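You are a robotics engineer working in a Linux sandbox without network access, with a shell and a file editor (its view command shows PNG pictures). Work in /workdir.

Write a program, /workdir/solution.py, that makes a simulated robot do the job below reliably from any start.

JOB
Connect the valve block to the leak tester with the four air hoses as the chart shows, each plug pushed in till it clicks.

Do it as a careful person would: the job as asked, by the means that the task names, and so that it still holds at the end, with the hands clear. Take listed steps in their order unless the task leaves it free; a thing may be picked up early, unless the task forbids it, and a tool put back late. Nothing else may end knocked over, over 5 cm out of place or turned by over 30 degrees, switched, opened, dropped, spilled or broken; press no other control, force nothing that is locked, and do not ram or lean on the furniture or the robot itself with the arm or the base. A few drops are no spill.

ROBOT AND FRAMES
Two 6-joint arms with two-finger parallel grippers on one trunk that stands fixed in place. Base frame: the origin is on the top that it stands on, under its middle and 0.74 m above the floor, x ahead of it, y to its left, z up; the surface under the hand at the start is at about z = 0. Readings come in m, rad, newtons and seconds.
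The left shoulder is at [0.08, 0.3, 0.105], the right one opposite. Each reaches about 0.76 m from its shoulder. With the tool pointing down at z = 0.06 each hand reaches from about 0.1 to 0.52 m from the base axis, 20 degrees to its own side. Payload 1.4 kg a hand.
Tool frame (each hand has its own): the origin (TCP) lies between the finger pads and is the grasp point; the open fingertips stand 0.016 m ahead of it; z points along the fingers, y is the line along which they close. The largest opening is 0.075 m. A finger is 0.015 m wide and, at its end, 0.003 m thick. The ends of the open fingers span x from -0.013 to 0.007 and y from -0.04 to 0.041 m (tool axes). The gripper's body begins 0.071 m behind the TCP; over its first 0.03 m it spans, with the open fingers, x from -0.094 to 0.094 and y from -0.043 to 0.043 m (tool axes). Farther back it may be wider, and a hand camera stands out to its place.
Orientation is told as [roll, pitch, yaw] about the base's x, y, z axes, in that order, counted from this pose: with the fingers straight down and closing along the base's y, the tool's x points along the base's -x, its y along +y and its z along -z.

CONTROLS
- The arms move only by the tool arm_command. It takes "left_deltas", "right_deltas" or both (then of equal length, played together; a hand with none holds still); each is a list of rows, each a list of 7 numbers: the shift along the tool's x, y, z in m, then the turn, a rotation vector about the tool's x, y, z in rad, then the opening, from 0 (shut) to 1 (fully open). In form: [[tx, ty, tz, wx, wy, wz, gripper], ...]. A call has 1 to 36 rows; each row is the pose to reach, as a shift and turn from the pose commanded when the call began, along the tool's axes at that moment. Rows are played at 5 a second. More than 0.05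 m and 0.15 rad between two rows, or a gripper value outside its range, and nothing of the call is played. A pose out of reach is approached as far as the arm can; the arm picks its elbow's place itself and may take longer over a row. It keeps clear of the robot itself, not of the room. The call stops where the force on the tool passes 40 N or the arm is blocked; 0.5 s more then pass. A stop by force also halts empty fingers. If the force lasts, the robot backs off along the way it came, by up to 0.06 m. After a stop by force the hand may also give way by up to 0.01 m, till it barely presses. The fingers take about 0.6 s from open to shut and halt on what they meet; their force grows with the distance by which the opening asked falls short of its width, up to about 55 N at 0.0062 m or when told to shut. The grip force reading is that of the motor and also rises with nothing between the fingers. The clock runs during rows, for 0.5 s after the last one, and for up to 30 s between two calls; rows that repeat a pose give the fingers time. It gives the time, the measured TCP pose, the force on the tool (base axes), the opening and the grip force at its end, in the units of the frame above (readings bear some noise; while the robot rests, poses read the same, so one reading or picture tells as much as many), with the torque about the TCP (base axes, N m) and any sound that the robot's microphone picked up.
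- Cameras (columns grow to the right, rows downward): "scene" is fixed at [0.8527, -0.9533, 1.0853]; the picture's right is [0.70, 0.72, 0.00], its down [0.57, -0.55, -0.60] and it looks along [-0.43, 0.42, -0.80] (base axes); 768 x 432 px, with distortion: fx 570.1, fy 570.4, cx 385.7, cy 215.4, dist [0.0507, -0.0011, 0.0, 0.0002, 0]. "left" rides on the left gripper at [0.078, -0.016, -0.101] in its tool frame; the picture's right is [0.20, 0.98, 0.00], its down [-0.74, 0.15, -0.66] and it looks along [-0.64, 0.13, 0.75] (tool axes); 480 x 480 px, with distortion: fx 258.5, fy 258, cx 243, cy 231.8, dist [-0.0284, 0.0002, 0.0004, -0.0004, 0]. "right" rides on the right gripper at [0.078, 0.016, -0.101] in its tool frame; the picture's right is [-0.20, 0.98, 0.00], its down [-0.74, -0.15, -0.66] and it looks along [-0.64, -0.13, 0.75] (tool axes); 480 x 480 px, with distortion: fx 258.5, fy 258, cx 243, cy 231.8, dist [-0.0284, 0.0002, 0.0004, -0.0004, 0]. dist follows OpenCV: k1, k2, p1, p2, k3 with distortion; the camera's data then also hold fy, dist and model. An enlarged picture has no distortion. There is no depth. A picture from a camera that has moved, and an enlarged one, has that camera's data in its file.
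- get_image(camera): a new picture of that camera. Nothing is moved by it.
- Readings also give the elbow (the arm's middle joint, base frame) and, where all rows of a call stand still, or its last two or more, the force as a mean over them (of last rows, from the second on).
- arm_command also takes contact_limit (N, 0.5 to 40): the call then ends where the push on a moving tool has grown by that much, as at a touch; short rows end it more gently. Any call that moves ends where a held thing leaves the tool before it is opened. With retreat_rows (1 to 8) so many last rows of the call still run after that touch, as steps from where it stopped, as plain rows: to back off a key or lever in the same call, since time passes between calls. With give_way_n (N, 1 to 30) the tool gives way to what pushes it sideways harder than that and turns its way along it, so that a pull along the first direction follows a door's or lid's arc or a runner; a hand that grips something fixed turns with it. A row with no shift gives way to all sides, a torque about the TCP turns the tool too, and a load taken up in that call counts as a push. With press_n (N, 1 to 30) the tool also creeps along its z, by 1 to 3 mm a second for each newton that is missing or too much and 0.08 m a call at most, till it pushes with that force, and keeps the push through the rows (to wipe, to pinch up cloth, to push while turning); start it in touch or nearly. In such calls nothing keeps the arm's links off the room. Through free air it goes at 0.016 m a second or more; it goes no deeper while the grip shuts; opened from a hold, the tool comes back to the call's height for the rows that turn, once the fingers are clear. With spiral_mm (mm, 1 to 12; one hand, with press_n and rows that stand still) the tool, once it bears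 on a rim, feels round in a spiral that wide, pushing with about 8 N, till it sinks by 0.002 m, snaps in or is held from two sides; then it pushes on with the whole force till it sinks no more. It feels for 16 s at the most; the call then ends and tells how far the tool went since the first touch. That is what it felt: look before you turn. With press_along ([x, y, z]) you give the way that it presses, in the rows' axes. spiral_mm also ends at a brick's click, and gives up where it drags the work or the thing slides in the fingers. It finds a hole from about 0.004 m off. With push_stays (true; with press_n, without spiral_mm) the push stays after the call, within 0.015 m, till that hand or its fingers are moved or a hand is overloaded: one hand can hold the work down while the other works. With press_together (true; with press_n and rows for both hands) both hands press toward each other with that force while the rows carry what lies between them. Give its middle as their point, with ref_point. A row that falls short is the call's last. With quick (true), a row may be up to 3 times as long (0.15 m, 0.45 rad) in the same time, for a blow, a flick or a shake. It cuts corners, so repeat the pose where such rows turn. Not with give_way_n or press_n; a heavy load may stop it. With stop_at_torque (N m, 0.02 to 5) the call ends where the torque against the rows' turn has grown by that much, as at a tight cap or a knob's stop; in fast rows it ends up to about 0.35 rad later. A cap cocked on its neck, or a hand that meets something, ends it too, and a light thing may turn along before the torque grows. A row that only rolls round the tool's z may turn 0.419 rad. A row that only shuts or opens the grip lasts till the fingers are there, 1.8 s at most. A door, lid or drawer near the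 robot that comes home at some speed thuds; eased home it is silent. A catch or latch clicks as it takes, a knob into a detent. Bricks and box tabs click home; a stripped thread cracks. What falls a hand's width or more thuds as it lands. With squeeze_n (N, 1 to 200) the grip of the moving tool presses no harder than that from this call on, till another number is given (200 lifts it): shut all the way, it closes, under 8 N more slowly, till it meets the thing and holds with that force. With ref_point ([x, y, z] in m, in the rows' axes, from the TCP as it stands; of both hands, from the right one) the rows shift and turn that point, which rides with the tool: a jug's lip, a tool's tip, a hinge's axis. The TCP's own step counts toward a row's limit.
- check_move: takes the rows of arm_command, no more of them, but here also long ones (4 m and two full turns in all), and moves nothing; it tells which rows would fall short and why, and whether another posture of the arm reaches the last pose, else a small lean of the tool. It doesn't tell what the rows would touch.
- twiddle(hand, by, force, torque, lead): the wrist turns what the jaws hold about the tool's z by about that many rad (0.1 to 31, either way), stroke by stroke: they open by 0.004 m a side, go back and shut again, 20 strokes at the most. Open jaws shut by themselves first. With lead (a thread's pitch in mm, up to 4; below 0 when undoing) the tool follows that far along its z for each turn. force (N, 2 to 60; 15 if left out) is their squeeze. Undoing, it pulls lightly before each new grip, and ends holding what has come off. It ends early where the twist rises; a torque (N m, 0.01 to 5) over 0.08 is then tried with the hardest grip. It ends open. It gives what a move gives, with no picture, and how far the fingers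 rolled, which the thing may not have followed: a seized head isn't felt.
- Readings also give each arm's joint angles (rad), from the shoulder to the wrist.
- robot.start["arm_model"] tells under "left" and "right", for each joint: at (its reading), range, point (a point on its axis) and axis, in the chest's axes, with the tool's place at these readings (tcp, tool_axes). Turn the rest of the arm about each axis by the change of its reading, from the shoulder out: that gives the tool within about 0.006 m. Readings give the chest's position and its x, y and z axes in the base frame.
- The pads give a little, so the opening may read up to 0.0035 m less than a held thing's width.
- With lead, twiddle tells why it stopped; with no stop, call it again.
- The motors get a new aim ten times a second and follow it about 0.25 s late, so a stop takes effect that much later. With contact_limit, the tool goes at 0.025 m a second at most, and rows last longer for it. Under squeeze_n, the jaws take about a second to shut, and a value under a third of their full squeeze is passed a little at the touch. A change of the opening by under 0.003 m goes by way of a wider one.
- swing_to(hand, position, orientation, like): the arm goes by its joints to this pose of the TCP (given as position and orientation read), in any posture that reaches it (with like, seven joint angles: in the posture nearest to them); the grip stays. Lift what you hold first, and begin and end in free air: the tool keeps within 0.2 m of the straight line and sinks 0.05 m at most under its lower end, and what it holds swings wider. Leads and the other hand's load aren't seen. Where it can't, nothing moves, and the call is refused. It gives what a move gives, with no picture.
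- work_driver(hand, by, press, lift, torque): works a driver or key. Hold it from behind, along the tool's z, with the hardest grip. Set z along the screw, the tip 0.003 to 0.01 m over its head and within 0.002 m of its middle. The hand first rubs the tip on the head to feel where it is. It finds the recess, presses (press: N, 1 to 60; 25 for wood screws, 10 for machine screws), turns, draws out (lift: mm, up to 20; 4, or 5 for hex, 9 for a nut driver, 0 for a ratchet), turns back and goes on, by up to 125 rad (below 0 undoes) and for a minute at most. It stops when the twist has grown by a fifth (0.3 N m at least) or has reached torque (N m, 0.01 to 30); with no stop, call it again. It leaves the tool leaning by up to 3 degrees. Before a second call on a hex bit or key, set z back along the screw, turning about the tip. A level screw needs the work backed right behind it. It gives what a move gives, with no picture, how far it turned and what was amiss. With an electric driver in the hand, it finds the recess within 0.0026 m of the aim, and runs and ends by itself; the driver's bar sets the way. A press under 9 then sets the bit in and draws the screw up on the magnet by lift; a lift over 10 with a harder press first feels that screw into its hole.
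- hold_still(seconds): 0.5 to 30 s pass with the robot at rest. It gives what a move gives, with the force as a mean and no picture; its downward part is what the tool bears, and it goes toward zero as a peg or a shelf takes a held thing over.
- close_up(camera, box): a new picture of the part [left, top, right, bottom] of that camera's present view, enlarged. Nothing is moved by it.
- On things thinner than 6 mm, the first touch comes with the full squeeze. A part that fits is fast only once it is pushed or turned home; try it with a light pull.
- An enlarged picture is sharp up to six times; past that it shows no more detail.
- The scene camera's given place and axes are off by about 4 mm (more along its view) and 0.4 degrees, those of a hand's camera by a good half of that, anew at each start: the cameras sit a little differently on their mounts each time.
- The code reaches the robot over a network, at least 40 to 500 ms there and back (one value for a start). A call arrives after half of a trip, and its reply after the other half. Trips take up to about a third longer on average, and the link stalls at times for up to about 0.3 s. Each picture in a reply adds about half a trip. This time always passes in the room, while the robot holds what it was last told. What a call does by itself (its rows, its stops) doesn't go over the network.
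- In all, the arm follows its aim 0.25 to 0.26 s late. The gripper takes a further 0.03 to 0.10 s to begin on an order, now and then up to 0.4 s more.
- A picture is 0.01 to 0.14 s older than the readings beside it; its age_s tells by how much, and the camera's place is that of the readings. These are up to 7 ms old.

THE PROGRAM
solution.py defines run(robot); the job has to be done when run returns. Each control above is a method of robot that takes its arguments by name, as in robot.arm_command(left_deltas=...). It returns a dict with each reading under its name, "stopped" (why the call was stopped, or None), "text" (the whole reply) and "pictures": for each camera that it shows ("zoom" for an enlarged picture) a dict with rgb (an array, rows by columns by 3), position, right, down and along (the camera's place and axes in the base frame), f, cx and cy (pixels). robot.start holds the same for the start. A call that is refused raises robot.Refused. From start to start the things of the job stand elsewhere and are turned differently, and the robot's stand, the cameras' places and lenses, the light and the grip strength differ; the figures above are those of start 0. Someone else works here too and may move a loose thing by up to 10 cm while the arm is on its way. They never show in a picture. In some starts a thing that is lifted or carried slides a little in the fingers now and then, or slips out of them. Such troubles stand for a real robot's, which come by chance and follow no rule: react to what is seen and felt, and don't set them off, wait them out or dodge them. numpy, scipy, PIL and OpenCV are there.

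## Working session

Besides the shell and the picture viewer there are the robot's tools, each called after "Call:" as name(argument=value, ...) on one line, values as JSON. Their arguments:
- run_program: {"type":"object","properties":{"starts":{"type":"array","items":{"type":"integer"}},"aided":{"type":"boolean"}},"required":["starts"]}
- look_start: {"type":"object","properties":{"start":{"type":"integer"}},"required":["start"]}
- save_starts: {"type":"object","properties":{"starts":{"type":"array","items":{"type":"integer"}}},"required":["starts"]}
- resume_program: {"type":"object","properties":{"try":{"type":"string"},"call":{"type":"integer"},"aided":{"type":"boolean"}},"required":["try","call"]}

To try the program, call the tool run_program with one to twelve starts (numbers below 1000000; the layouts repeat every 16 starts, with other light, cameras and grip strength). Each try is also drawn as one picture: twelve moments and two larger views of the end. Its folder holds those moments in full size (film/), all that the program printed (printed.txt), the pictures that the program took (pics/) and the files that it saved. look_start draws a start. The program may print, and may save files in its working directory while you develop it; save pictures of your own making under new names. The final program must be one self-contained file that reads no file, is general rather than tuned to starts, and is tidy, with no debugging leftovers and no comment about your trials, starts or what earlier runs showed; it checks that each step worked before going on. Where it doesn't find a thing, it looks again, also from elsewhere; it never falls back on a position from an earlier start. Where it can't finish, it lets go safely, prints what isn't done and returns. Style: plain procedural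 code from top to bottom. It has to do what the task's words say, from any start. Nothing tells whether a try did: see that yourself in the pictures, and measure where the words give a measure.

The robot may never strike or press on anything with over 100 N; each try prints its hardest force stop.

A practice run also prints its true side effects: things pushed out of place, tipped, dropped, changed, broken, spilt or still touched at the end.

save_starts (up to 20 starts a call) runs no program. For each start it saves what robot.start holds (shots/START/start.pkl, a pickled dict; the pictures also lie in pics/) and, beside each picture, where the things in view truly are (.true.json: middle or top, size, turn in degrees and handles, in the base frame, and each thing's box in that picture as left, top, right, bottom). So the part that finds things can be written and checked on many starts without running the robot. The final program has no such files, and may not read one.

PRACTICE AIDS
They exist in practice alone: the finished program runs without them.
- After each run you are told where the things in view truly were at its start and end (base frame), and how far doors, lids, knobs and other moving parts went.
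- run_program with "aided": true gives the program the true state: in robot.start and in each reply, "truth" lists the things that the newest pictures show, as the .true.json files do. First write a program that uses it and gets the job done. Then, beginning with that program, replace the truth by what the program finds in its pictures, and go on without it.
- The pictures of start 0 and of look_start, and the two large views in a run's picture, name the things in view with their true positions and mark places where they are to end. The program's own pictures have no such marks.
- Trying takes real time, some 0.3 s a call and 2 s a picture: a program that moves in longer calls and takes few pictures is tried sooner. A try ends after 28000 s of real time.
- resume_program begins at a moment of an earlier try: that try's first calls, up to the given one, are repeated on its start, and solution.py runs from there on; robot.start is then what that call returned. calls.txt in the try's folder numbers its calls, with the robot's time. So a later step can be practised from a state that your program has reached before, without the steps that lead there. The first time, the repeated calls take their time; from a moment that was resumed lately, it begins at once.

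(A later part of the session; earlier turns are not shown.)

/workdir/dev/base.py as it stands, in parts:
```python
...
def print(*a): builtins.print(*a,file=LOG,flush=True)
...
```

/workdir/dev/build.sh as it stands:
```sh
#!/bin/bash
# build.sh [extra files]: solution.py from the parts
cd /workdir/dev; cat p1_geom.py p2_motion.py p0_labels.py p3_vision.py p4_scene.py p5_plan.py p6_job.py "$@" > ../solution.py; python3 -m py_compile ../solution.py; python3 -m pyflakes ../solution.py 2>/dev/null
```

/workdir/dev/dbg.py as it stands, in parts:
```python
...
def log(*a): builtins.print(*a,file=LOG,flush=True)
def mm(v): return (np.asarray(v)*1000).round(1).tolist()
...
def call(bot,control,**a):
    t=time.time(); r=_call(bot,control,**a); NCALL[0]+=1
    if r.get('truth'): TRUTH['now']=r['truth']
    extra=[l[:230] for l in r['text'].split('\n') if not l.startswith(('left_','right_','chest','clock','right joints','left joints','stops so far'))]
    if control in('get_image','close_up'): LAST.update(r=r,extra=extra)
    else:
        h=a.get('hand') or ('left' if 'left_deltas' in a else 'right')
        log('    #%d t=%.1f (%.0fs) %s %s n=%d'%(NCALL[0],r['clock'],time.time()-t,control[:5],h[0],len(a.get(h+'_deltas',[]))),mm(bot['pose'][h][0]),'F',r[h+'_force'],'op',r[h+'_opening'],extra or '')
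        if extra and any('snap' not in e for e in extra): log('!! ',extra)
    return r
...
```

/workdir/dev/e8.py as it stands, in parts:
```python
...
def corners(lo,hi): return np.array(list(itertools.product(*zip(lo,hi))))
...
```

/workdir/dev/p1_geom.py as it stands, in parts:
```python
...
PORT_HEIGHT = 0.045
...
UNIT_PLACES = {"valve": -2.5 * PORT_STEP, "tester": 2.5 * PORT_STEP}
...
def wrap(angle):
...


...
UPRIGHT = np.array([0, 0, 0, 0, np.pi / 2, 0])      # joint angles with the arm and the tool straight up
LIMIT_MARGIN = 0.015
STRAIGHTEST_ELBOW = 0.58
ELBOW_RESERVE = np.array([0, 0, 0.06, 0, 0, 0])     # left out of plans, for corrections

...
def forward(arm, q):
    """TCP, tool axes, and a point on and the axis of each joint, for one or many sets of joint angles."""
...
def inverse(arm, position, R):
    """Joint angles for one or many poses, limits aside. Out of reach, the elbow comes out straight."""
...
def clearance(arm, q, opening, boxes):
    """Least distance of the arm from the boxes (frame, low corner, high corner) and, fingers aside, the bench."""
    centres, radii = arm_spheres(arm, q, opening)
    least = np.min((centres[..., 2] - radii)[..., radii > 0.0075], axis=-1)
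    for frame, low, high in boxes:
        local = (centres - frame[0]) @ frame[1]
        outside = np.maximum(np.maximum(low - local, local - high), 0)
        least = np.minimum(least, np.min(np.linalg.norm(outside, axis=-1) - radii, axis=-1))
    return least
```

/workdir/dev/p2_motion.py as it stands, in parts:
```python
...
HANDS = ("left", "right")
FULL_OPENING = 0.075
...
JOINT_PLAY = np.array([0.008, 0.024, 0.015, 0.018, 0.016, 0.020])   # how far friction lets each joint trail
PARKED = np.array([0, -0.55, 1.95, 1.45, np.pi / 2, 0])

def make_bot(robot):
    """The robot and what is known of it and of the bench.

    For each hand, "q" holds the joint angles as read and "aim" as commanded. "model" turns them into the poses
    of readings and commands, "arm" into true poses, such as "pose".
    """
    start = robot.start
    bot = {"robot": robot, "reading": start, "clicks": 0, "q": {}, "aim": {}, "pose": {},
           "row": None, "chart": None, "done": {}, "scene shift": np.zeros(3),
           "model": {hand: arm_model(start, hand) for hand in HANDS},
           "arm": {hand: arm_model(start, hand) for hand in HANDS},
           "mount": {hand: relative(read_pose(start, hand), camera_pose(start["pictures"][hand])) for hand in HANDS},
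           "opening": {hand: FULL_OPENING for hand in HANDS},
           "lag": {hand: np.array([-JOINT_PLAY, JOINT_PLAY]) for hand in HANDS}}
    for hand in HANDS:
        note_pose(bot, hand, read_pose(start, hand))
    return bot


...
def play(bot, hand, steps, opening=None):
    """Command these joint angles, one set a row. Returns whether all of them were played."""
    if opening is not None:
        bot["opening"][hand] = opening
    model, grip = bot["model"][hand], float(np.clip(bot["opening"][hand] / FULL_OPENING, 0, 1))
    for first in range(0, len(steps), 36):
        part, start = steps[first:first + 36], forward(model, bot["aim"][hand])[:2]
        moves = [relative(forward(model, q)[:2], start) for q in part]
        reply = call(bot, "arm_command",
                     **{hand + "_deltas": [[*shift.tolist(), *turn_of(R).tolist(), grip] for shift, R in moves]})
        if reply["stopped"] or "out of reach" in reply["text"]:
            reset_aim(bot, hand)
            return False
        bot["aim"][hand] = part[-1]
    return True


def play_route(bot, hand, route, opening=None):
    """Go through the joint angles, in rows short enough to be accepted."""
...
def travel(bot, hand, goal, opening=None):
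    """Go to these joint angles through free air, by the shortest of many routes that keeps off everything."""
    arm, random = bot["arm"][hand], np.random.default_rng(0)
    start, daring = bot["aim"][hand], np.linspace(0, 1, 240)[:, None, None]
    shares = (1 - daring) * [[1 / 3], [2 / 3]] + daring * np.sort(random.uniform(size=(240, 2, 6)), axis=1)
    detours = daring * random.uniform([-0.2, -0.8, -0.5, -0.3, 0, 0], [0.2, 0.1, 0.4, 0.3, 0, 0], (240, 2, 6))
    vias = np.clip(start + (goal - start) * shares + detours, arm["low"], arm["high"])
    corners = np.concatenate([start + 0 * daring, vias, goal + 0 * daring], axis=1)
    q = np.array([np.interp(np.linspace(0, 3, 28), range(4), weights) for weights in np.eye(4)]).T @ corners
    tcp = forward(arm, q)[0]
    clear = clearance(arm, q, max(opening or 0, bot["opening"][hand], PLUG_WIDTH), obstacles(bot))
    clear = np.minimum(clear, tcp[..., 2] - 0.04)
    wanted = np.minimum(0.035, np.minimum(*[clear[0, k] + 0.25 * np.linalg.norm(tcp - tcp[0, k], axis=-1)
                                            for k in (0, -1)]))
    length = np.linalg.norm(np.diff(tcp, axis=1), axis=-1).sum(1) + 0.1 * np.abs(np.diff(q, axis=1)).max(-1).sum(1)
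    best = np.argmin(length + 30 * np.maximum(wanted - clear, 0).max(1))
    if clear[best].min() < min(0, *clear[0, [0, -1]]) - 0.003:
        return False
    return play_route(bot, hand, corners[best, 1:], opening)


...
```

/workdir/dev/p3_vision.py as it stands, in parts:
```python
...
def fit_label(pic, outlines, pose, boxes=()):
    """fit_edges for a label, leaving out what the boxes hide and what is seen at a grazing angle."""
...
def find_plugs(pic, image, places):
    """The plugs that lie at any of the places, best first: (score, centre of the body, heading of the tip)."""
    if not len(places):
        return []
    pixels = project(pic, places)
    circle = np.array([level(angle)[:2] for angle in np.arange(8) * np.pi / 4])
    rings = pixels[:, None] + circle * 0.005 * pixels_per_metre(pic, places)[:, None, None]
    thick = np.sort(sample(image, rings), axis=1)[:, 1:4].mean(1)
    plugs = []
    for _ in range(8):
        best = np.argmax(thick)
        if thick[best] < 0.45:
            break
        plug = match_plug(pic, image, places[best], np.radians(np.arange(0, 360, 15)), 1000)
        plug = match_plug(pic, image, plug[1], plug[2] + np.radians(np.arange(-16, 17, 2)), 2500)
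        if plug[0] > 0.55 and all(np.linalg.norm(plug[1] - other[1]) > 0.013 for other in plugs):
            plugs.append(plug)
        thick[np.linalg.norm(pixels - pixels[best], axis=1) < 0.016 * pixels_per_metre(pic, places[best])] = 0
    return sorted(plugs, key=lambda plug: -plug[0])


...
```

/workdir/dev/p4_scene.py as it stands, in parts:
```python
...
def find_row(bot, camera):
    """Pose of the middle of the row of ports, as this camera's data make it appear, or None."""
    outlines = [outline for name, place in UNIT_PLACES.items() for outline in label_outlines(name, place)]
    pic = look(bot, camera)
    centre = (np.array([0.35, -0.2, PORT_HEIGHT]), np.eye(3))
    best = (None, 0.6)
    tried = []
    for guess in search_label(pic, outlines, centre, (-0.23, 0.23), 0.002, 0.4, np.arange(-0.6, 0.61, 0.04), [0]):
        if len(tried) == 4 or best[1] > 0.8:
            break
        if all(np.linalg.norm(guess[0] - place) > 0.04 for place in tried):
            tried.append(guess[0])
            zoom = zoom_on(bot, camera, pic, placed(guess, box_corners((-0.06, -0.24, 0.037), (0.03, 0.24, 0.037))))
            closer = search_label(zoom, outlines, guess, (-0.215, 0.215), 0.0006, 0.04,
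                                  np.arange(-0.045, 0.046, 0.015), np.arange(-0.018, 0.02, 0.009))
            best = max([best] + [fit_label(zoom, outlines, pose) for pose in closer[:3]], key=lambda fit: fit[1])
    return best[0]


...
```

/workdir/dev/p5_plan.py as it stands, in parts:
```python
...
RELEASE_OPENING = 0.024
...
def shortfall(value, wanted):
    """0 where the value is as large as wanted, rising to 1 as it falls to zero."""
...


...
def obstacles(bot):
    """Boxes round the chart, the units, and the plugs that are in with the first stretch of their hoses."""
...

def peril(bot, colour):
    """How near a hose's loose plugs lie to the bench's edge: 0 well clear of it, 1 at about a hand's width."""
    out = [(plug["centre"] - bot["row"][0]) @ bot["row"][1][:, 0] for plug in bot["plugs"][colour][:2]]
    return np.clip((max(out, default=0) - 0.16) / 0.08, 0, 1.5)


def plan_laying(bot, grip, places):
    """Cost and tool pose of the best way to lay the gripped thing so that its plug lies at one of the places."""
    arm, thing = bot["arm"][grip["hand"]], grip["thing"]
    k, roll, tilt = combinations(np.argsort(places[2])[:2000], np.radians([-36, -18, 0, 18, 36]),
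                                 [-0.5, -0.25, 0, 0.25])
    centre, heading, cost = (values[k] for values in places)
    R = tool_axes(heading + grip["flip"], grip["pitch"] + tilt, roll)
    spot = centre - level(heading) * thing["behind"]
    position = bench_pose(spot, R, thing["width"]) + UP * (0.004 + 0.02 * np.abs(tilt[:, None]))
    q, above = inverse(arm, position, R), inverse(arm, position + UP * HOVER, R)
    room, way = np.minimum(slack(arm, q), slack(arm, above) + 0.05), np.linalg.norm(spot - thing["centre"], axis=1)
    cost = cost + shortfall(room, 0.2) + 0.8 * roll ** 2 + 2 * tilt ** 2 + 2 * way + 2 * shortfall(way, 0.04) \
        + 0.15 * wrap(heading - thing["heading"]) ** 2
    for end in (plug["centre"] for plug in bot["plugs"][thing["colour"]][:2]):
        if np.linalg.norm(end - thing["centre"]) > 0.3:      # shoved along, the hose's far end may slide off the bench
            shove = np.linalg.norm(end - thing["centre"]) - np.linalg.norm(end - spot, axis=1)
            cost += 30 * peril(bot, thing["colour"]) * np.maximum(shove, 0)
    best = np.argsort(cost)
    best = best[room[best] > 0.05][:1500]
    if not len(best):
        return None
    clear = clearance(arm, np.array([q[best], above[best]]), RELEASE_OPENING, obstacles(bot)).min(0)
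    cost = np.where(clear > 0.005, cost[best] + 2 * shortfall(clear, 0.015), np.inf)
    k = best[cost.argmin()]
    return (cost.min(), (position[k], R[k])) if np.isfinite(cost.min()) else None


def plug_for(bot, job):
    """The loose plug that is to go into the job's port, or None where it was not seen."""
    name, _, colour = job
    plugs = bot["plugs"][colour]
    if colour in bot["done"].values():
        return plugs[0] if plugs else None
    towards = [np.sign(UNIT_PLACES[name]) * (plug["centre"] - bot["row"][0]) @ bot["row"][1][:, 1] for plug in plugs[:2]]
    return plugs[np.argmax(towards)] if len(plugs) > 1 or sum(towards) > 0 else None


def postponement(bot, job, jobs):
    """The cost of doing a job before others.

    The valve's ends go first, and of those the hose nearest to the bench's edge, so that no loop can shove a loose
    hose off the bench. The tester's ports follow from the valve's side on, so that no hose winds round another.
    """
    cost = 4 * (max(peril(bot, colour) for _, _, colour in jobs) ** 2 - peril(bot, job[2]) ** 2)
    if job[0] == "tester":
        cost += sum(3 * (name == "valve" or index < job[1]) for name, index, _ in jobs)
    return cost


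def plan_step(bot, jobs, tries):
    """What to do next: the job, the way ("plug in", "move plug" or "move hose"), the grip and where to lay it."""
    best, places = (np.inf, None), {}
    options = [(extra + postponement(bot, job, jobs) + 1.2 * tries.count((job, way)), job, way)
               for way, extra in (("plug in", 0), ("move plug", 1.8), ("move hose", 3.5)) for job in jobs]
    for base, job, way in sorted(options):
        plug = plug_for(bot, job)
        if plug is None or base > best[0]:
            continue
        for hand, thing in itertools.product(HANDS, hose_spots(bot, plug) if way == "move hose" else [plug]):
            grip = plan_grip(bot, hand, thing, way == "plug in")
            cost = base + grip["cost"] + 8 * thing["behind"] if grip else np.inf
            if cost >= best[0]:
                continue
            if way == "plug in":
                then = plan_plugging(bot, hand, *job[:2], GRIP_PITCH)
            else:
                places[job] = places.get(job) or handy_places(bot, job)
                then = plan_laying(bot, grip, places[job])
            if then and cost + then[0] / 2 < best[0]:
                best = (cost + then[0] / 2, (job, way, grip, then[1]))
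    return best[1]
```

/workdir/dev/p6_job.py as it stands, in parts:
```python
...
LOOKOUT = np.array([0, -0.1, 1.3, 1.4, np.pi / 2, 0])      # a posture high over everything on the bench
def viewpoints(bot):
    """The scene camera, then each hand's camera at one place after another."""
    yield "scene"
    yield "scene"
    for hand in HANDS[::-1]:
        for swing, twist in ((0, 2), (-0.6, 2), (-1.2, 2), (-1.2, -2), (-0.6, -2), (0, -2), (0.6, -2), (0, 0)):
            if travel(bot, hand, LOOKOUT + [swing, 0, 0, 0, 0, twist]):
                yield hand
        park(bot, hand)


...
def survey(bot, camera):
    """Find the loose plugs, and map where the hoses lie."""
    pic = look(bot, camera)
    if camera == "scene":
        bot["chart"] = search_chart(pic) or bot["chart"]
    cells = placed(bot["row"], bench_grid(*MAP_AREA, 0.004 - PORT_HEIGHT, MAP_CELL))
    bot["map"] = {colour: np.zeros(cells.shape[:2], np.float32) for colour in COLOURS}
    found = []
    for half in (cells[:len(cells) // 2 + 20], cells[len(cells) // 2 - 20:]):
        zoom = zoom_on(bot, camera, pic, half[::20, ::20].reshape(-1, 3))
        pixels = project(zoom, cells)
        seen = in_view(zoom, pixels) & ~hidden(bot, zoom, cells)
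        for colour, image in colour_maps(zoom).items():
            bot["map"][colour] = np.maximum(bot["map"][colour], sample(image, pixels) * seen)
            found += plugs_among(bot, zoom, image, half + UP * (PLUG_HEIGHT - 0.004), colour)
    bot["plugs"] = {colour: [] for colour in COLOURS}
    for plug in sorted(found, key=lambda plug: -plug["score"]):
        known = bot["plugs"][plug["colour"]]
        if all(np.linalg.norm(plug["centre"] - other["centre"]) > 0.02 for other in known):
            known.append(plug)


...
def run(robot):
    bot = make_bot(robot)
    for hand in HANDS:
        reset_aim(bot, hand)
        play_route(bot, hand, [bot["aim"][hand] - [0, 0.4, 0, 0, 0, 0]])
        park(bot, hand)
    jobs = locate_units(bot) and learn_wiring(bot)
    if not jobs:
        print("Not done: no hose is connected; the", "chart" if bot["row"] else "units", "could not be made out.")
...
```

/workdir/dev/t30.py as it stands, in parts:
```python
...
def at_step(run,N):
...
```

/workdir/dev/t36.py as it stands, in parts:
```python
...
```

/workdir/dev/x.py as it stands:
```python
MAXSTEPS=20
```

View /workdir/view/a.png

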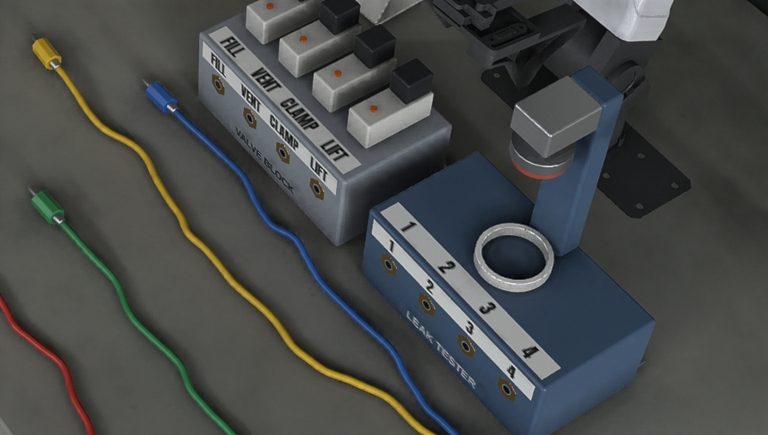

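```bash
cd /workdir/dev; cp p*.py old/; python3 - <<'E'
def sub(f,*pairs):
    s=open(f).read()
    for a,b in pairs:
        assert s.count(a)==1,(f,a,s.count(a)); s=s.replace(a,b)
    open(f,'w').write(s)
sub('p4_scene.py',("best = (None, 0.6)","best = (None, 0.72)"),("len(tried) == 4 or best[1] > 0.8","len(tried) == 8 or best[1] > 0.8"),
 ("np.arange(-0.045, 0.046, 0.015), np.arange(-0.018, 0.02, 0.009))","np.arange(-0.12, 0.121, 0.015), np.arange(-0.018, 0.02, 0.009))"),
 ("""            best = max([best] + [fit_label(zoom, outlines, pose) for pose in closer[:3]], key=lambda fit: fit[1])
""","""            fits = [fit_label(zoom, outlines, pose) for pose in closer[:4]]
            best = max([best] + [fit for fit in fits if abs(fit[0][0][2] - PORT_HEIGHT) < 0.035], key=lambda fit: fit[1])
"""))
sub('p1_geom.py',('''    """Least distance of the arm from the boxes (frame, low corner, high corner) and, fingers aside, the bench."""''',
 '''    """Least distance of the arm from the boxes (frame, low corner, high corner), the wall and the bench."""'''),
 ("""[..., radii > 0.0075], axis=-1)
""","""[..., radii > 0.0075], axis=-1)      # the fingertips may touch the bench
    least = np.minimum(least, np.min(centres[..., 0] - radii, axis=-1) + ROOM_BEHIND)
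"""),
 ("LIMIT_MARGIN = 0.015\n","LIMIT_MARGIN = 0.015\nROOM_BEHIND = 0.125                                 # between the robot's axis and the back of the bench\n"))
sub('p2_motion.py',("PARKED = np.array([0, -0.55, 1.95, 1.45, np.pi / 2, 0])","PARKED = np.array([0, -0.42, 1.85, 1.47, np.pi / 2, 0])"),
 ('''"out of reach" in reply["text"]''','''hand + " hand out of reach" in reply["text"]'''),
 ('''           "opening": {hand: FULL_OPENING for hand in HANDS},
''','''           "opening": {hand: FULL_OPENING for hand in HANDS}, "bumps": {hand: [] for hand in HANDS},
'''),
 ('''    clear = np.minimum(clear, tcp[..., 2] - 0.04)
''','''    clear = np.minimum(clear, tcp[..., 2] - 0.04)
    for bump in bot["bumps"][hand]:
        clear = np.minimum(clear, 0.1 * np.abs(q - bump)[..., :3].max(-1) - 0.01)
'''),
 ('''    return play_route(bot, hand, corners[best, 1:], opening)
''','''    arrived = play_route(bot, hand, corners[best, 1:], opening)
    if not arrived:
        bot["bumps"][hand].append(bot["q"][hand])
    return arrived
'''),
 ("random.uniform([-0.2, -0.8, -0.5, -0.3, 0, 0], [0.2, 0.1, 0.4, 0.3, 0, 0], (240, 2, 6))","random.uniform([-0.3, -0.6, -0.8, -0.3, 0, 0], [0.2, 0.2, 0.3, 0.3, 0, 0], (240, 2, 6))"))
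s=open('p5_plan.py').read()
a=s.index("def peril"); b=s.index("def plan_laying")
s=s[:a]+'''def peril(bot, plugs):
    """How near the bench's edge the outermost of the plugs lies: 0 well clear of it, 1 at about a hand's width."""
    out = [(plug["centre"] - bot["row"][0]) @ bot["row"][1][:, 0] for plug in plugs]
    return np.clip((max(out, default=0) - 0.16) / 0.08, 0, 1.5)


'''+s[b:]
a=s.index("def postponement"); b=s.index("def plan_step")
s=s[:a]+'''def postponement(bot, job, way, jobs):
    """The cost of taking this step before others.

    A hose that lies near the bench's edge is drawn in first, since loops swing outward as they form. Then come the
    valve's ends, and then the tester's ports from the valve's side on, so that no hose winds round another.
    """
    own, ends = plug_for(bot, job), bot["plugs"][job[2]]
    cost = 4 * (peril(bot, [plug for _, _, colour in jobs for plug in bot["plugs"][colour]]) ** 2 - peril(bot, ends) ** 2)
    if way == "plug in":
        cost += 6 * peril(bot, [plug for plug in ends if plug is not own]) ** 2
    if job[0] == "tester":
        earlier = sum(1 + (colour == job[2]) for name, index, colour in jobs if name == "valve" or index < job[1])
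        cost += 3 * earlier * (1 if way == "plug in" else np.clip(3 - 3 * peril(bot, [own]), 0, 1))
    return cost + 20 * max(0.7 - own["score"], 0)


'''+s[b:]
open('p5_plan.py','w').write(s)
sub('p5_plan.py',('''    for end in (plug["centre"] for plug in bot["plugs"][thing["colour"]][:2]):''','''    ends = bot["plugs"][thing["colour"]]
    for end in (plug["centre"] for plug in ends):'''),
 ('''30 * peril(bot, thing["colour"]) *''','''30 * peril(bot, ends) *'''),
 ('''    cost = cost + shortfall(room, 0.2) + 0.8 * roll ** 2 + 2 * tilt ** 2 + 2 * way + 2 * shortfall(way, 0.04) \\
        + 0.15 * wrap(heading - thing["heading"]) ** 2
''','''    twist = (q - inverse(arm, *grip["pose"])) @ [1, 0, 0, 0, 0, -1]
    cost = cost + shortfall(room, 0.2) + 0.8 * roll ** 2 + 2 * tilt ** 2 + 2 * way + 2 * shortfall(way, 0.04) \\
        + 0.15 * twist ** 2 + (twist / 2) ** 6
'''),
 ('''    towards = [np.sign(UNIT_PLACES[name]) * (plug["centre"] - bot["row"][0]) @ bot["row"][1][:, 1] for plug in plugs[:2]]''',
  '''    towards = [np.sign(UNIT_PLACES[name]) * (plug["centre"] - bot["row"][0]) @ bot["row"][1][:, 1] for plug in plugs]'''),
 ('''    options = [(extra + postponement(bot, job, jobs) + 1.2 * tries.count((job, way)), job, way)
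               for way, extra in (("plug in", 0), ("move plug", 1.8), ("move hose", 3.5)) for job in jobs]
    for base, job, way in sorted(options):
        plug = plug_for(bot, job)
        if plug is None or base > best[0]:
            continue
''','''    options = [(extra + postponement(bot, job, way, jobs) + 1.2 * tries.count((job, way)), job, way)
               for way, extra in (("plug in", 0), ("move plug", 1.8), ("move hose", 3.5))
               for job in jobs if plug_for(bot, job)]
    for base, job, way in sorted(options):
        if base > best[0]:
            break
        plug = plug_for(bot, job)
'''))
sub('p6_job.py',('''    """The scene camera, then each hand's camera at one place after another."""
    yield "scene"
    yield "scene"
''','''    """The scene camera; then, with each arm in one posture after another, the scene's and that hand's camera."""
    yield "scene"
'''),
 ('''((0, 2), (-0.6, 2), (-1.2, 2), (-1.2, -2), (-0.6, -2), (0, -2), (0.6, -2), (0, 0))''','''((-0.6, 2), (0, 2), (0.9, 2), (0.9, -2), (0, -2), (-0.6, -2), (-1.2, -2), (-1.2, 2))'''),
 ('''                yield hand
''','''                yield from ("scene", hand)
'''),
 ('''        if all(np.linalg.norm(plug["centre"] - other["centre"]) > 0.02 for other in known):''',
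  '''        loose = 2 - list(bot["done"].values()).count(plug["colour"])
        if len(known) < loose and all(np.linalg.norm(plug["centre"] - other["centre"]) > 0.02 for other in known):'''))
sub('p3_vision.py',("if plug[0] > 0.55 and","if plug[0] > 0.6 and"))
E
cat > t39.py <<'E'
from t30 import *
bot=at_step('016_start46',8)
for h in HANDS:
    arm=bot['arm'][h]; t,R,P,_=forward(arm,PARKED); print(h,mm(t),mm(P[2]),clearance(arm,PARKED,0.075,obstacles(bot)).round(3))
    for sw,tw in ((-0.6, 2), (0, 2), (0.9, 2), (0.9, -2), (0, -2), (-0.6, -2), (-1.2, -2), (-1.2, 2)): q=LOOKOUT+[sw,0,0,0,0,tw]; print(mm(forward(arm,q)[0]),clearance(arm,q,0.075,obstacles(bot)).round(3),end=' ')
    print()
E
python3 t39.py; python3 t36.py; python3 t30.py 016_start{36,37,42,45,46,47}:1 015_start3{2,4}:1 016_start36:5
```

```text
left [224.7, 298.4, 196.6] [-22.1, 301.0, 348.6] 0.043
[368.6, 462.4, 314.0] 0.124 [406.4, 259.8, 314.0] 0.124 [243.8, 3.7, 314.0] 0.124 [304.0, 56.2, 312.9] 0.124 [402.7, 339.6, 312.9] 0.124 [320.4, 526.2, 312.9] 0.124 [147.2, 633.7, 312.9] 0.124 [223.0, 608.3, 314.0] 0.124 
right [213.7, -298.5, 189.8] [-35.9, -296.6, 342.3] 0.014
[354.2, -460.5, 314.2] 0.094 [393.4, -266.4, 314.2] 0.083 [240.9, -17.9, 314.2] 0.073 [301.5, -69.9, 310.8] 0.069 [390.4, -346.2, 310.8] 0.093 [306.6, -524.6, 310.8] 0.094 [136.7, -624.6, 310.8] 0.097 [212.2, -598.6, 314.2] 0.097 
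[[ 0.   -0.42  1.85  1.47  1.57  0.  ]
 [-0.   -0.28  1.55  1.39  1.57  0.17]
 [ 0.13 -0.04  1.32  1.05  1.55  0.88]
 [ 0.85  0.39  1.6   1.07  1.53  1.35]]
[213.7, -298.5, 189.8] elbow [-35.9, -296.6, 342.3] 0.029
[239.1, -296.9, 209.1] elbow [-24.7, -296.9, 347.5] 0.036
[264.0, -295.5, 229.1] elbow [-13.2, -297.2, 352.1] 0.04
[289.0, -294.0, 250.4] elbow [-1.2, -297.5, 356.3] 0.052
[289.0, -294.0, 250.4] elbow [-1.2, -297.5, 356.3] 0.052
[336.1, -273.4, 266.5] elbow [18.8, -300.1, 362.0] 0.05
[382.2, -249.8, 285.6] elbow [39.4, -300.9, 366.0] 0.064
[427.4, -222.9, 308.3] elbow [60.7, -299.9, 368.4] 0.09
[427.4, -222.9, 308.3] elbow [60.7, -299.9, 368.4] 0.09
[412.7, -128.1, 226.5] elbow [96.4, -287.5, 368.5] 0.074
[358.9, -46.8, 145.8] elbow [123.8, -259.2, 363.2] 0.051
[273.1, 6.8, 67.7] elbow [137.5, -217.8, 352.2] 0.031
parked elbow [-35.9, -296.6, 342.3]
((('tester', 0, 'red'), 'move plug'), 'left', '1.66', [578.1, -34.5], 90, [260.0, 25.0, -20.0], ([286.2, 88.6, 25.5], [160.0, 11.0, 0.0]))
   1.6s
((('tester', 0, 'red'), 'move hose'), 'right', '0.77', [579.8, -133.0], 90, [90.0, 20.0, 10.0], ([330.8, 64.2, 26.1], [140.0, 6.0, 18.0]))
   2.9s
((('valve', 1, 'red'), 'move plug'), 'right', '0.26', [469.8, -651.5], 249, [249.0, 5.0, -10.0], ([403.0, -638.2, 20.3], [240.0, 5.0, 0.0]))
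   1.0s
((('valve', 1, 'red'), 'move plug'), 'right', '2.58', [547.9, -687.0], 268, [98.0, -35.0, 20.0], ([293.2, -659.6, 20.5], [40.0, -35.0, 0.0]))
   2.8s
((('valve', 3, 'green'), 'plug in'), 'right', '0.67', [518.6, -564.8], 272, [262.0, 3.0, -10.0], np.float64(-12.0))
   0.0s
((('valve', 1, 'red'), 'move hose'), 'right', '1.15', [569.9, -576.6], 299, [119.0, -35.0, 5.0], ([336.2, -664.8, 21.4], [220.0, -35.0, -18.0]))
   1.3s
((('valve', 0, 'blue'), 'plug in'), 'right', '0.01', [425.9, -522.9], 257, [257.0, 3.0, 0.0], np.float64(-12.0))
   1.0s
((('valve', 3, 'green'), 'plug in'), 'right', '0.48', [570.7, -421.1], 272, [272.0, 3.0, -15.0], np.float64(-7.0))
   0.0s
((('tester', 0, 'red'), 'move plug'), 'left', '1.52', [597.4, 18.9], 99, [269.0, 25.0, -15.0], ([306.4, 53.3, 22.3], [260.0, 25.0, 18.0]))
   1.0s
```

```bash
cd /workdir/dev; cat > ed.py <<'E'
def sub(f,*pairs):
    s=open(f).read()
    for a,b in pairs:
        assert s.count(a)==1,(f,a,s.count(a)); s=s.replace(a,b)
    open(f,'w').write(s)
def cut(f,a,b,new):
    s=open(f).read(); i=s.index(a); j=s.index(b,i) if b else len(s); open(f,'w').write(s[:i]+new+s[j:])
E
python3 - <<'E'
from ed import *
sub('p5_plan.py',('''    if way == "plug in":
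        cost += 6 * peril(bot, [plug for plug in ends if plug is not own]) ** 2
''','''    drawn_in = 0 if way == "plug in" else peril(bot, [own])
    cost += 6 * max(peril(bot, [plug for plug in ends if plug is not own]) ** 2 - drawn_in ** 2, 0)
'''),('''(1 if way == "plug in" else np.clip(3 - 3 * peril(bot, [own]), 0, 1))''','''np.clip(3 - 4 * drawn_in, 0, 1)'''))
sub('p6_job.py',('''[bot["aim"][hand] - [0, 0.4, 0, 0, 0, 0]])''','''[bot["aim"][hand] - [0, 0.4, 0, 0, 0, 0]], RELEASE_OPENING)'''))
sub('dbg.py',("if extra and any('snap' not in e for e in extra): log('!! ',extra)","if any('snap' not in e and not e.startswith('hardest press') for e in extra): log('!! ',extra)"))
E
python3 t30.py 016_start{42,45}:1 016_start45:2 015_start32:1;  ./build.sh dbg.py x.py
```

```text
((('valve', 0, 'blue'), 'plug in'), 'right', '0.07', [339.3, -599.9], 249, [244.0, 3.0, 0.0], np.float64(-12.0))
   0.9s
((('tester', 0, 'red'), 'move hose'), 'right', '0.26', [581.2, -193.3], 85, [85.0, 5.0, 10.0], ([358.0, 8.1, 26.6], [140.0, -9.0, 18.0]))
   2.3s
((('tester', 0, 'red'), 'move plug'), 'right', '0.91', [581.5, -137.5], 75, [85.0, 25.0, 10.0], ([268.9, 82.4, 27.6], [140.0, 11.0, 18.0]))
   1.4s
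((('valve', 0, 'blue'), 'plug in'), 'right', '0.01', [425.9, -522.9], 257, [257.0, 3.0, 0.0], np.float64(-12.0))
   1.0s
```

Call:
run_program(starts=[37,38,39,45,46,43], aided=true)

```text
start 37: the program ran to its end; ended at 595 s after 429 calls; force stops 0; side effects: none; picture: runs/018_start37/film.png
truly, at the start (base frame, m): blue air hose middle [0.35, -0.232, 0.004]; blue hose plug middle [0.341, -0.542, 0.008], turned -178.0 degrees; blue hose plug middle [0.361, 0.078, 0.008], turned -176.0 degrees; red air hose middle [0.58, -0.381, 0.004]; red hose plug middle [0.589, -0.691, 0.008], turned -177.0 degrees; red hose plug middle [0.573, -0.071, 0.008], turned -176.0 degrees; yellow air hose middle [0.391, -0.301, 0.004]; yellow hose plug middle [0.35, -0.608, 0.008], turned 176.0 degrees; yellow hose plug middle [0.431, 0.007, 0.008], turned 176.0 degrees; green air hose middle [0.479, -0.324, 0.004]; green hose plug middle [0.466, -0.633, 0.008], turned -178.0 degrees; green hose plug middle [0.492, -0.014, 0.008], turned -177.0 degrees
truly, at the end (base frame, m): blue air hose middle [0.468, -0.331, 0.021]; blue hose plug middle [0.325, -0.484, 0.045], turned -89.0 degrees; blue hose plug middle [0.325, -0.162, 0.045], turned 90.0 degrees; red air hose middle [0.478, -0.335, 0.022]; red hose plug middle [0.325, -0.438, 0.045], turned -92.0 degrees; red hose plug middle [0.325, -0.254, 0.045], turned -88.0 degrees; yellow air hose middle [0.475, -0.254, 0.022]; yellow hose plug middle [0.325, -0.392, 0.045], turned -92.0 degrees; yellow hose plug middle [0.325, -0.116, 0.045], turned 90.0 degrees; green air hose middle [0.482, -0.295, 0.026]; green hose plug middle [0.325, -0.346, 0.045], turned -90.0 degrees; green hose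 plug middle [0.325, -0.208, 0.045], turned -94.0 degrees
All four hoses are connected.

start 38: the program ran to its end; ended at 844 s after 587 calls; force stops 0; side effects: none; picture: runs/018_start38/film.png
truly, at the start (base frame, m): blue air hose middle [0.461, -0.236, 0.004]; blue hose plug middle [0.441, -0.546, 0.008], turned -180.0 degrees; blue hose plug middle [0.482, 0.073, 0.008], turned -177.0 degrees; red air hose middle [0.566, -0.395, 0.004]; red hose plug middle [0.555, -0.705, 0.008], turned 179.0 degrees; red hose plug middle [0.58, -0.086, 0.008], turned 180.0 degrees; yellow air hose middle [0.383, -0.409, 0.008]; yellow hose plug middle [0.414, -0.717, 0.008], turned -172.0 degrees; yellow hose plug middle [0.374, -0.098, 0.008], turned 1.0 degrees; green air hose middle [0.395, -0.388, 0.004]; green hose plug middle [0.335, -0.691, 0.008], turned 175.0 degrees; green hose plug middle [0.434, -0.08, 0.008], turned -169.0 degrees
truly, at the end (base frame, m): blue air hose middle [0.467, -0.337, 0.022]; blue hose plug middle [0.325, -0.484, 0.045], turned -91.0 degrees; blue hose plug middle [0.325, -0.162, 0.045], turned 89.0 degrees; red air hose middle [0.473, -0.317, 0.021]; red hose plug middle [0.325, -0.438, 0.045], turned -91.0 degrees; red hose plug middle [0.325, -0.254, 0.045], turned -90.0 degrees; yellow air hose middle [0.473, -0.259, 0.027]; yellow hose plug middle [0.325, -0.392, 0.045], turned 89.0 degrees; yellow hose plug middle [0.325, -0.116, 0.045], turned -92.0 degrees; green air hose middle [0.481, -0.296, 0.026]; green hose plug middle [0.325, -0.346, 0.045], turned -92.0 degrees; green hose plug middle [0.325, -0.208, 0.045], turned -96.0 degrees
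All four hoses are connected.

start 39: the program ran to its end; ended at 641 s after 471 calls; force stops 0; side effects: none; picture: runs/018_start39/film.png
truly, at the start (base frame, m): blue air hose middle [0.351, -0.221, 0.006]; blue hose plug middle [0.343, -0.531, 0.008], turned -178.0 degrees; blue hose plug middle [0.38, 0.088, 0.008], turned -3.0 degrees; red air hose middle [0.578, -0.302, 0.004]; red hose plug middle [0.559, -0.612, 0.008], turned 178.0 degrees; red hose plug middle [0.6, 0.007, 0.008], turned 178.0 degrees; yellow air hose middle [0.388, -0.323, 0.004]; yellow hose plug middle [0.398, -0.631, 0.008], turned -168.0 degrees; yellow hose plug middle [0.335, -0.019, 0.008], turned -103.0 degrees; green air hose middle [0.474, -0.171, 0.004]; green hose plug middle [0.489, -0.48, 0.008], turned -173.0 degrees; green hose plug middle [0.458, 0.139, 0.008], turned -171.0 degrees; hose chart middle [0.048, -0.713, 0.133], turned 93.0 degrees
truly, at the end (base frame, m): blue air hose middle [0.468, -0.331, 0.021]; blue hose plug middle [0.325, -0.484, 0.045], turned -94.0 degrees; blue hose plug middle [0.325, -0.162, 0.045], turned 90.0 degrees; red air hose middle [0.475, -0.319, 0.026]; red hose plug middle [0.325, -0.438, 0.045], turned -93.0 degrees; red hose plug middle [0.325, -0.254, 0.045], turned -90.0 degrees; yellow air hose middle [0.474, -0.27, 0.023]; yellow hose plug middle [0.325, -0.392, 0.045], turned -91.0 degrees; yellow hose plug middle [0.325, -0.116, 0.045], turned 90.0 degrees; green air hose middle [0.482, -0.262, 0.024]; green hose plug middle [0.325, -0.346, 0.045], turned -99.0 degrees; green hose plug middle [0.325, -0.208, 0.045], turned -90.0 degrees
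All four hoses are connected.

start 45: the program ran to its end; ended at 488 s after 400 calls; force stops 0; side effects: none; picture: runs/018_start45/film.png
truly, at the start (base frame, m): blue air hose middle [0.384, -0.198, 0.004]; blue hose plug middle [0.444, -0.498, 0.008], turned -172.0 degrees; blue hose plug middle [0.324, 0.103, 0.008], turned -167.0 degrees; red air hose middle [0.568, -0.38, 0.004]; red hose plug middle [0.552, -0.69, 0.008], turned 178.0 degrees; red hose plug middle [0.586, -0.071, 0.008], turned 179.0 degrees; yellow air hose middle [0.366, -0.277, 0.006]; yellow hose plug middle [0.441, -0.577, 0.008], turned 91.0 degrees; yellow hose plug middle [0.318, 0.028, 0.009], turned 93.0 degrees; green air hose middle [0.385, -0.377, 0.006]; green hose plug middle [0.356, -0.684, 0.009], turned 89.0 degrees; green hose plug middle [0.477, -0.084, 0.008], turned 8.0 degrees; hose chart middle [0.125, -0.701, 0.133], turned 105.0 degrees
truly, at the end (base frame, m): blue air hose middle [0.465, -0.318, 0.023]; blue hose plug middle [0.325, -0.484, 0.045], turned -92.0 degrees; blue hose plug middle [0.325, -0.162, 0.045], turned 89.0 degrees; red air hose middle [0.479, -0.325, 0.026]; red hose plug middle [0.325, -0.438, 0.045], turned -90.0 degrees; red hose plug middle [0.325, -0.254, 0.045], turned -90.0 degrees; yellow air hose middle [0.46, -0.3, 0.029]; yellow hose plug middle [0.325, -0.392, 0.045], turned 89.0 degrees; yellow hose plug middle [0.325, -0.116, 0.045], turned 91.0 degrees; green air hose middle [0.451, -0.337, 0.044]; green hose plug middle [0.325, -0.346, 0.045], turned 91.0 degrees; green hose plug middle [0.325, -0.208, 0.045], turned 89.0 degrees; hose chart middle [0.125, -0.701, 0.133], turned 105.0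 degrees
All four hoses are connected.

start 46: the program ran to its end; ended at 595 s after 487 calls; force stops 0; side effects: none; picture: runs/018_start46/film.png
truly, at the start (base frame, m): blue air hose middle [0.45, -0.304, 0.004]; blue hose plug middle [0.448, -0.614, 0.008], turned -168.0 degrees; blue hose plug middle [0.464, 0.006, 0.008], turned -173.0 degrees; red air hose middle [0.483, -0.442, 0.004]; red hose plug middle [0.47, -0.752, 0.008], turned -164.0 degrees; red hose plug middle [0.485, -0.131, 0.008], turned -170.0 degrees; yellow air hose middle [0.352, -0.274, 0.004]; yellow hose plug middle [0.327, -0.581, 0.008], turned 174.0 degrees; yellow hose plug middle [0.349, 0.036, 0.008], turned -173.0 degrees; green air hose middle [0.512, -0.252, 0.004]; green hose plug middle [0.522, -0.562, 0.008], turned -174.0 degrees; green hose plug middle [0.501, 0.058, 0.008], turned -172.0 degrees; hose chart middle [0.014, -0.717, 0.133], turned 103.0 degrees
truly, at the end (base frame, m): blue air hose middle [0.465, -0.336, 0.022]; blue hose plug middle [0.325, -0.484, 0.045], turned -94.0 degrees; blue hose plug middle [0.325, -0.162, 0.045], turned 91.0 degrees; red air hose middle [0.466, -0.343, 0.024]; red hose plug middle [0.325, -0.438, 0.045], turned -143.0 degrees; red hose plug middle [0.325, -0.254, 0.045], turned -89.0 degrees; yellow air hose middle [0.473, -0.24, 0.021]; yellow hose plug middle [0.325, -0.392, 0.045], turned -92.0 degrees; yellow hose plug middle [0.325, -0.116, 0.045], turned -91.0 degrees; green air hose middle [0.575, -0.423, -0.042]; green hose plug middle [0.325, -0.346, 0.045], turned -91.0 degrees; green hose plug middle [0.686, -0.468, -0.28], turned -29.0 degrees
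Not done: the green hose is not in port 2 of the tester.

start 43: the program ran to its end; ended at 801 s after 560 calls; force stops 1, the hardest at 40 N; side effects: none; picture: runs/018_start43/film.png
truly, at the start (base frame, m): blue air hose middle [0.411, -0.335, 0.005]; blue hose plug middle [0.332, -0.632, 0.008], turned 72.0 degrees; blue hose plug middle [0.474, -0.032, 0.008], turned 172.0 degrees; red air hose middle [0.504, -0.195, 0.004]; red hose plug middle [0.437, -0.495, 0.008], turned -166.0 degrees; red hose plug middle [0.582, 0.102, 0.008], turned -175.0 degrees; yellow air hose middle [0.365, -0.447, 0.004]; yellow hose plug middle [0.36, -0.757, 0.008], turned -180.0 degrees; yellow hose plug middle [0.37, -0.136, 0.008], turned -172.0 degrees; green air hose middle [0.53, -0.273, 0.005]; green hose plug middle [0.484, -0.578, 0.008], turned -175.0 degrees; green hose plug middle [0.521, 0.035, 0.008], turned 67.0 degrees
truly, at the end (base frame, m): blue air hose middle [0.468, -0.316, 0.022]; blue hose plug middle [0.325, -0.484, 0.045], turned -91.0 degrees; blue hose plug middle [0.325, -0.162, 0.045], turned 91.0 degrees; red air hose middle [0.477, -0.317, 0.025]; red hose plug middle [0.325, -0.438, 0.045], turned 91.0 degrees; red hose plug middle [0.325, -0.254, 0.045], turned 91.0 degrees; yellow air hose middle [0.449, -0.324, 0.019]; yellow hose plug middle [0.325, -0.392, 0.045], turned -91.0 degrees; yellow hose plug middle [0.331, -0.105, 0.008], turned 37.0 degrees; green air hose middle [0.478, -0.308, 0.024]; green hose plug middle [0.325, -0.346, 0.045], turned -95.0 degrees; green hose plug middle [0.325, -0.208, 0.045], turned 85.0 degrees
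Not done: the yellow hose is not in port 4 of the tester.
```

```bash
cd /workdir/dev && wc -l p*.py dbg.py x.py && ls ../runs | tail -20 && ./st.sh 018_start46 018_start43
```

```text
   93 p0_labels.py
  202 p1_geom.py
  154 p2_motion.py
  337 p3_vision.py
  115 p4_scene.py
  261 p5_plan.py
  417 p6_job.py
   63 plug.py
   77 dbg.py
    1 x.py
 1720 total
014_start34
014_start35
015_start32
015_start34
015_start36
015_start37
016_start36
016_start37
016_start38
016_start39
016_start42
016_start45
016_start46
016_start47
018_start37
018_start38
018_start39
018_start43
018_start45
018_start46
== 018_start46
 1 v4 g in r c0.68 (518,-565,272) b00 [262 3 -10]>-12 g P OK t=69 =56
 2 v1 b in r c1.09 (445,-618,276) b00 [251 3 -5]>-12 g P OK t=113 =100
 3 v3 y in r c1.34 (325,-586,255) b00 [235 3 10]>-12 g P OK t=159 =145
 4 v2 r plug r c1.66 (467,-754,266) b00 [96 -35 15]>316,-669,40,-35,0 g OK t=193 =166
 5 v2 r in r c0.06 (328,-691,221) b00 [221 3 -5]>-12 g P OK t=238 =209
 6 t1 r hose r c0.38 (525,-185,115) b12 [115 15 10]>397,-593,180,1,-18 g OK t=269 =227
 7 t1 r in r c0.06 (360,-648,199) b00 [199 3 -5]>7 g P OK t=316 =275
 8 t3 b in l c0.48 (441,14,101) b00 [96 3 15]>-37 g P OK t=366 =325
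 9 t4 y in r c0.48 (346,8,133) b00 [128 3 10]>22 g P OK t=412 =367
---------------------------------== 018_start43
 1 t1 r plug l c0.28 (558,94,84) b00 [264 10 -10]>256,163,180,10,0 g OK t=54 =34
 2 v1 b in r c0.69 (316,-628,251) b00 [241 3 0]>-10 g P OK t=97 =75
 3 v4 g in r c1.14 (481,-520,290) b00 [266 3 -5]>-10 g P OK t=143 =117
 4 v2 r in r c1.08 (408,-345,274) b00 [274 3 10]>-10 g!0.0042 FAIL t=174 =132
 5 v2 r in r c1.27 (406,-345,274) b00 [274 3 15]>-10 g!0.0059 FAIL t=200 =146
 6 v3 y plug r c0.54 (344,-754,266) b00 [86 -20 10]>318,-662,40,-20,0 g OK t=235 =166
 7 v3 y in r c0.05 (330,-680,239) b00 [235 3 0]>-12 g P OK t=280 =209
 8 v2 r hose r c0.00 (407,-294,279) b04 [279 0 0]>508,-303,280,0,0 g OK t=309 =227
 9 v2 r plug r c0.02 (515,-349,279) b00 [279 5 0]>380,-598,240,5,0 g OK t=339 =244
10 v2 r in r c0.35 (382,-604,262) b00 [247 3 -0]>-10 g P OK t=385 =285
11 t1 r in r c1.15 (347,8,111) b00 [116 3 10]>7 g P OK t=431 =325
12 t2 g in r c0.70 (447,-114,122) b00 [112 3 15]>12 g P OK t=476 =366
13 t3 b plug l c0.72 (490,-47,109) b00 [109 -25 10]>332,14,120,-25,0 g OK t=505 =385
14 t3 b in l c0.32 (339,-2,124) b00 [119 3 5]>-35 g P OK t=556 =430
--15 t4 y in r c0.54 (494,-348,304) b00 [289 3 5]>17 nosight FAIL t=590 =446
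----16 t4 y in r c2.80 (313,-111,129) b00 [154 3 -5]>17 nosight FAIL t=631 =469
----17 t4 y plug l c2.54 (313,-111,129) b00 [159 0 -20]>316,-3,160,0,0 nosight FAIL t=676 =492
--18 t4 y in r c0.55 (494,-350,304) b00 [289 3 5]>17 nosight FAIL t=711 =508
----19 t4 y plug l c2.52 (313,-111,129) b00 [159 0 -20]>316,-3,160,0,0 nosight {stopped in row 5 (left hand): the force } FAIL t=755 =532
----20 t4 y in r c2.74 (312,-111,129) b00 [154 3 -5]>17 nosight FAIL t=799 =557
```

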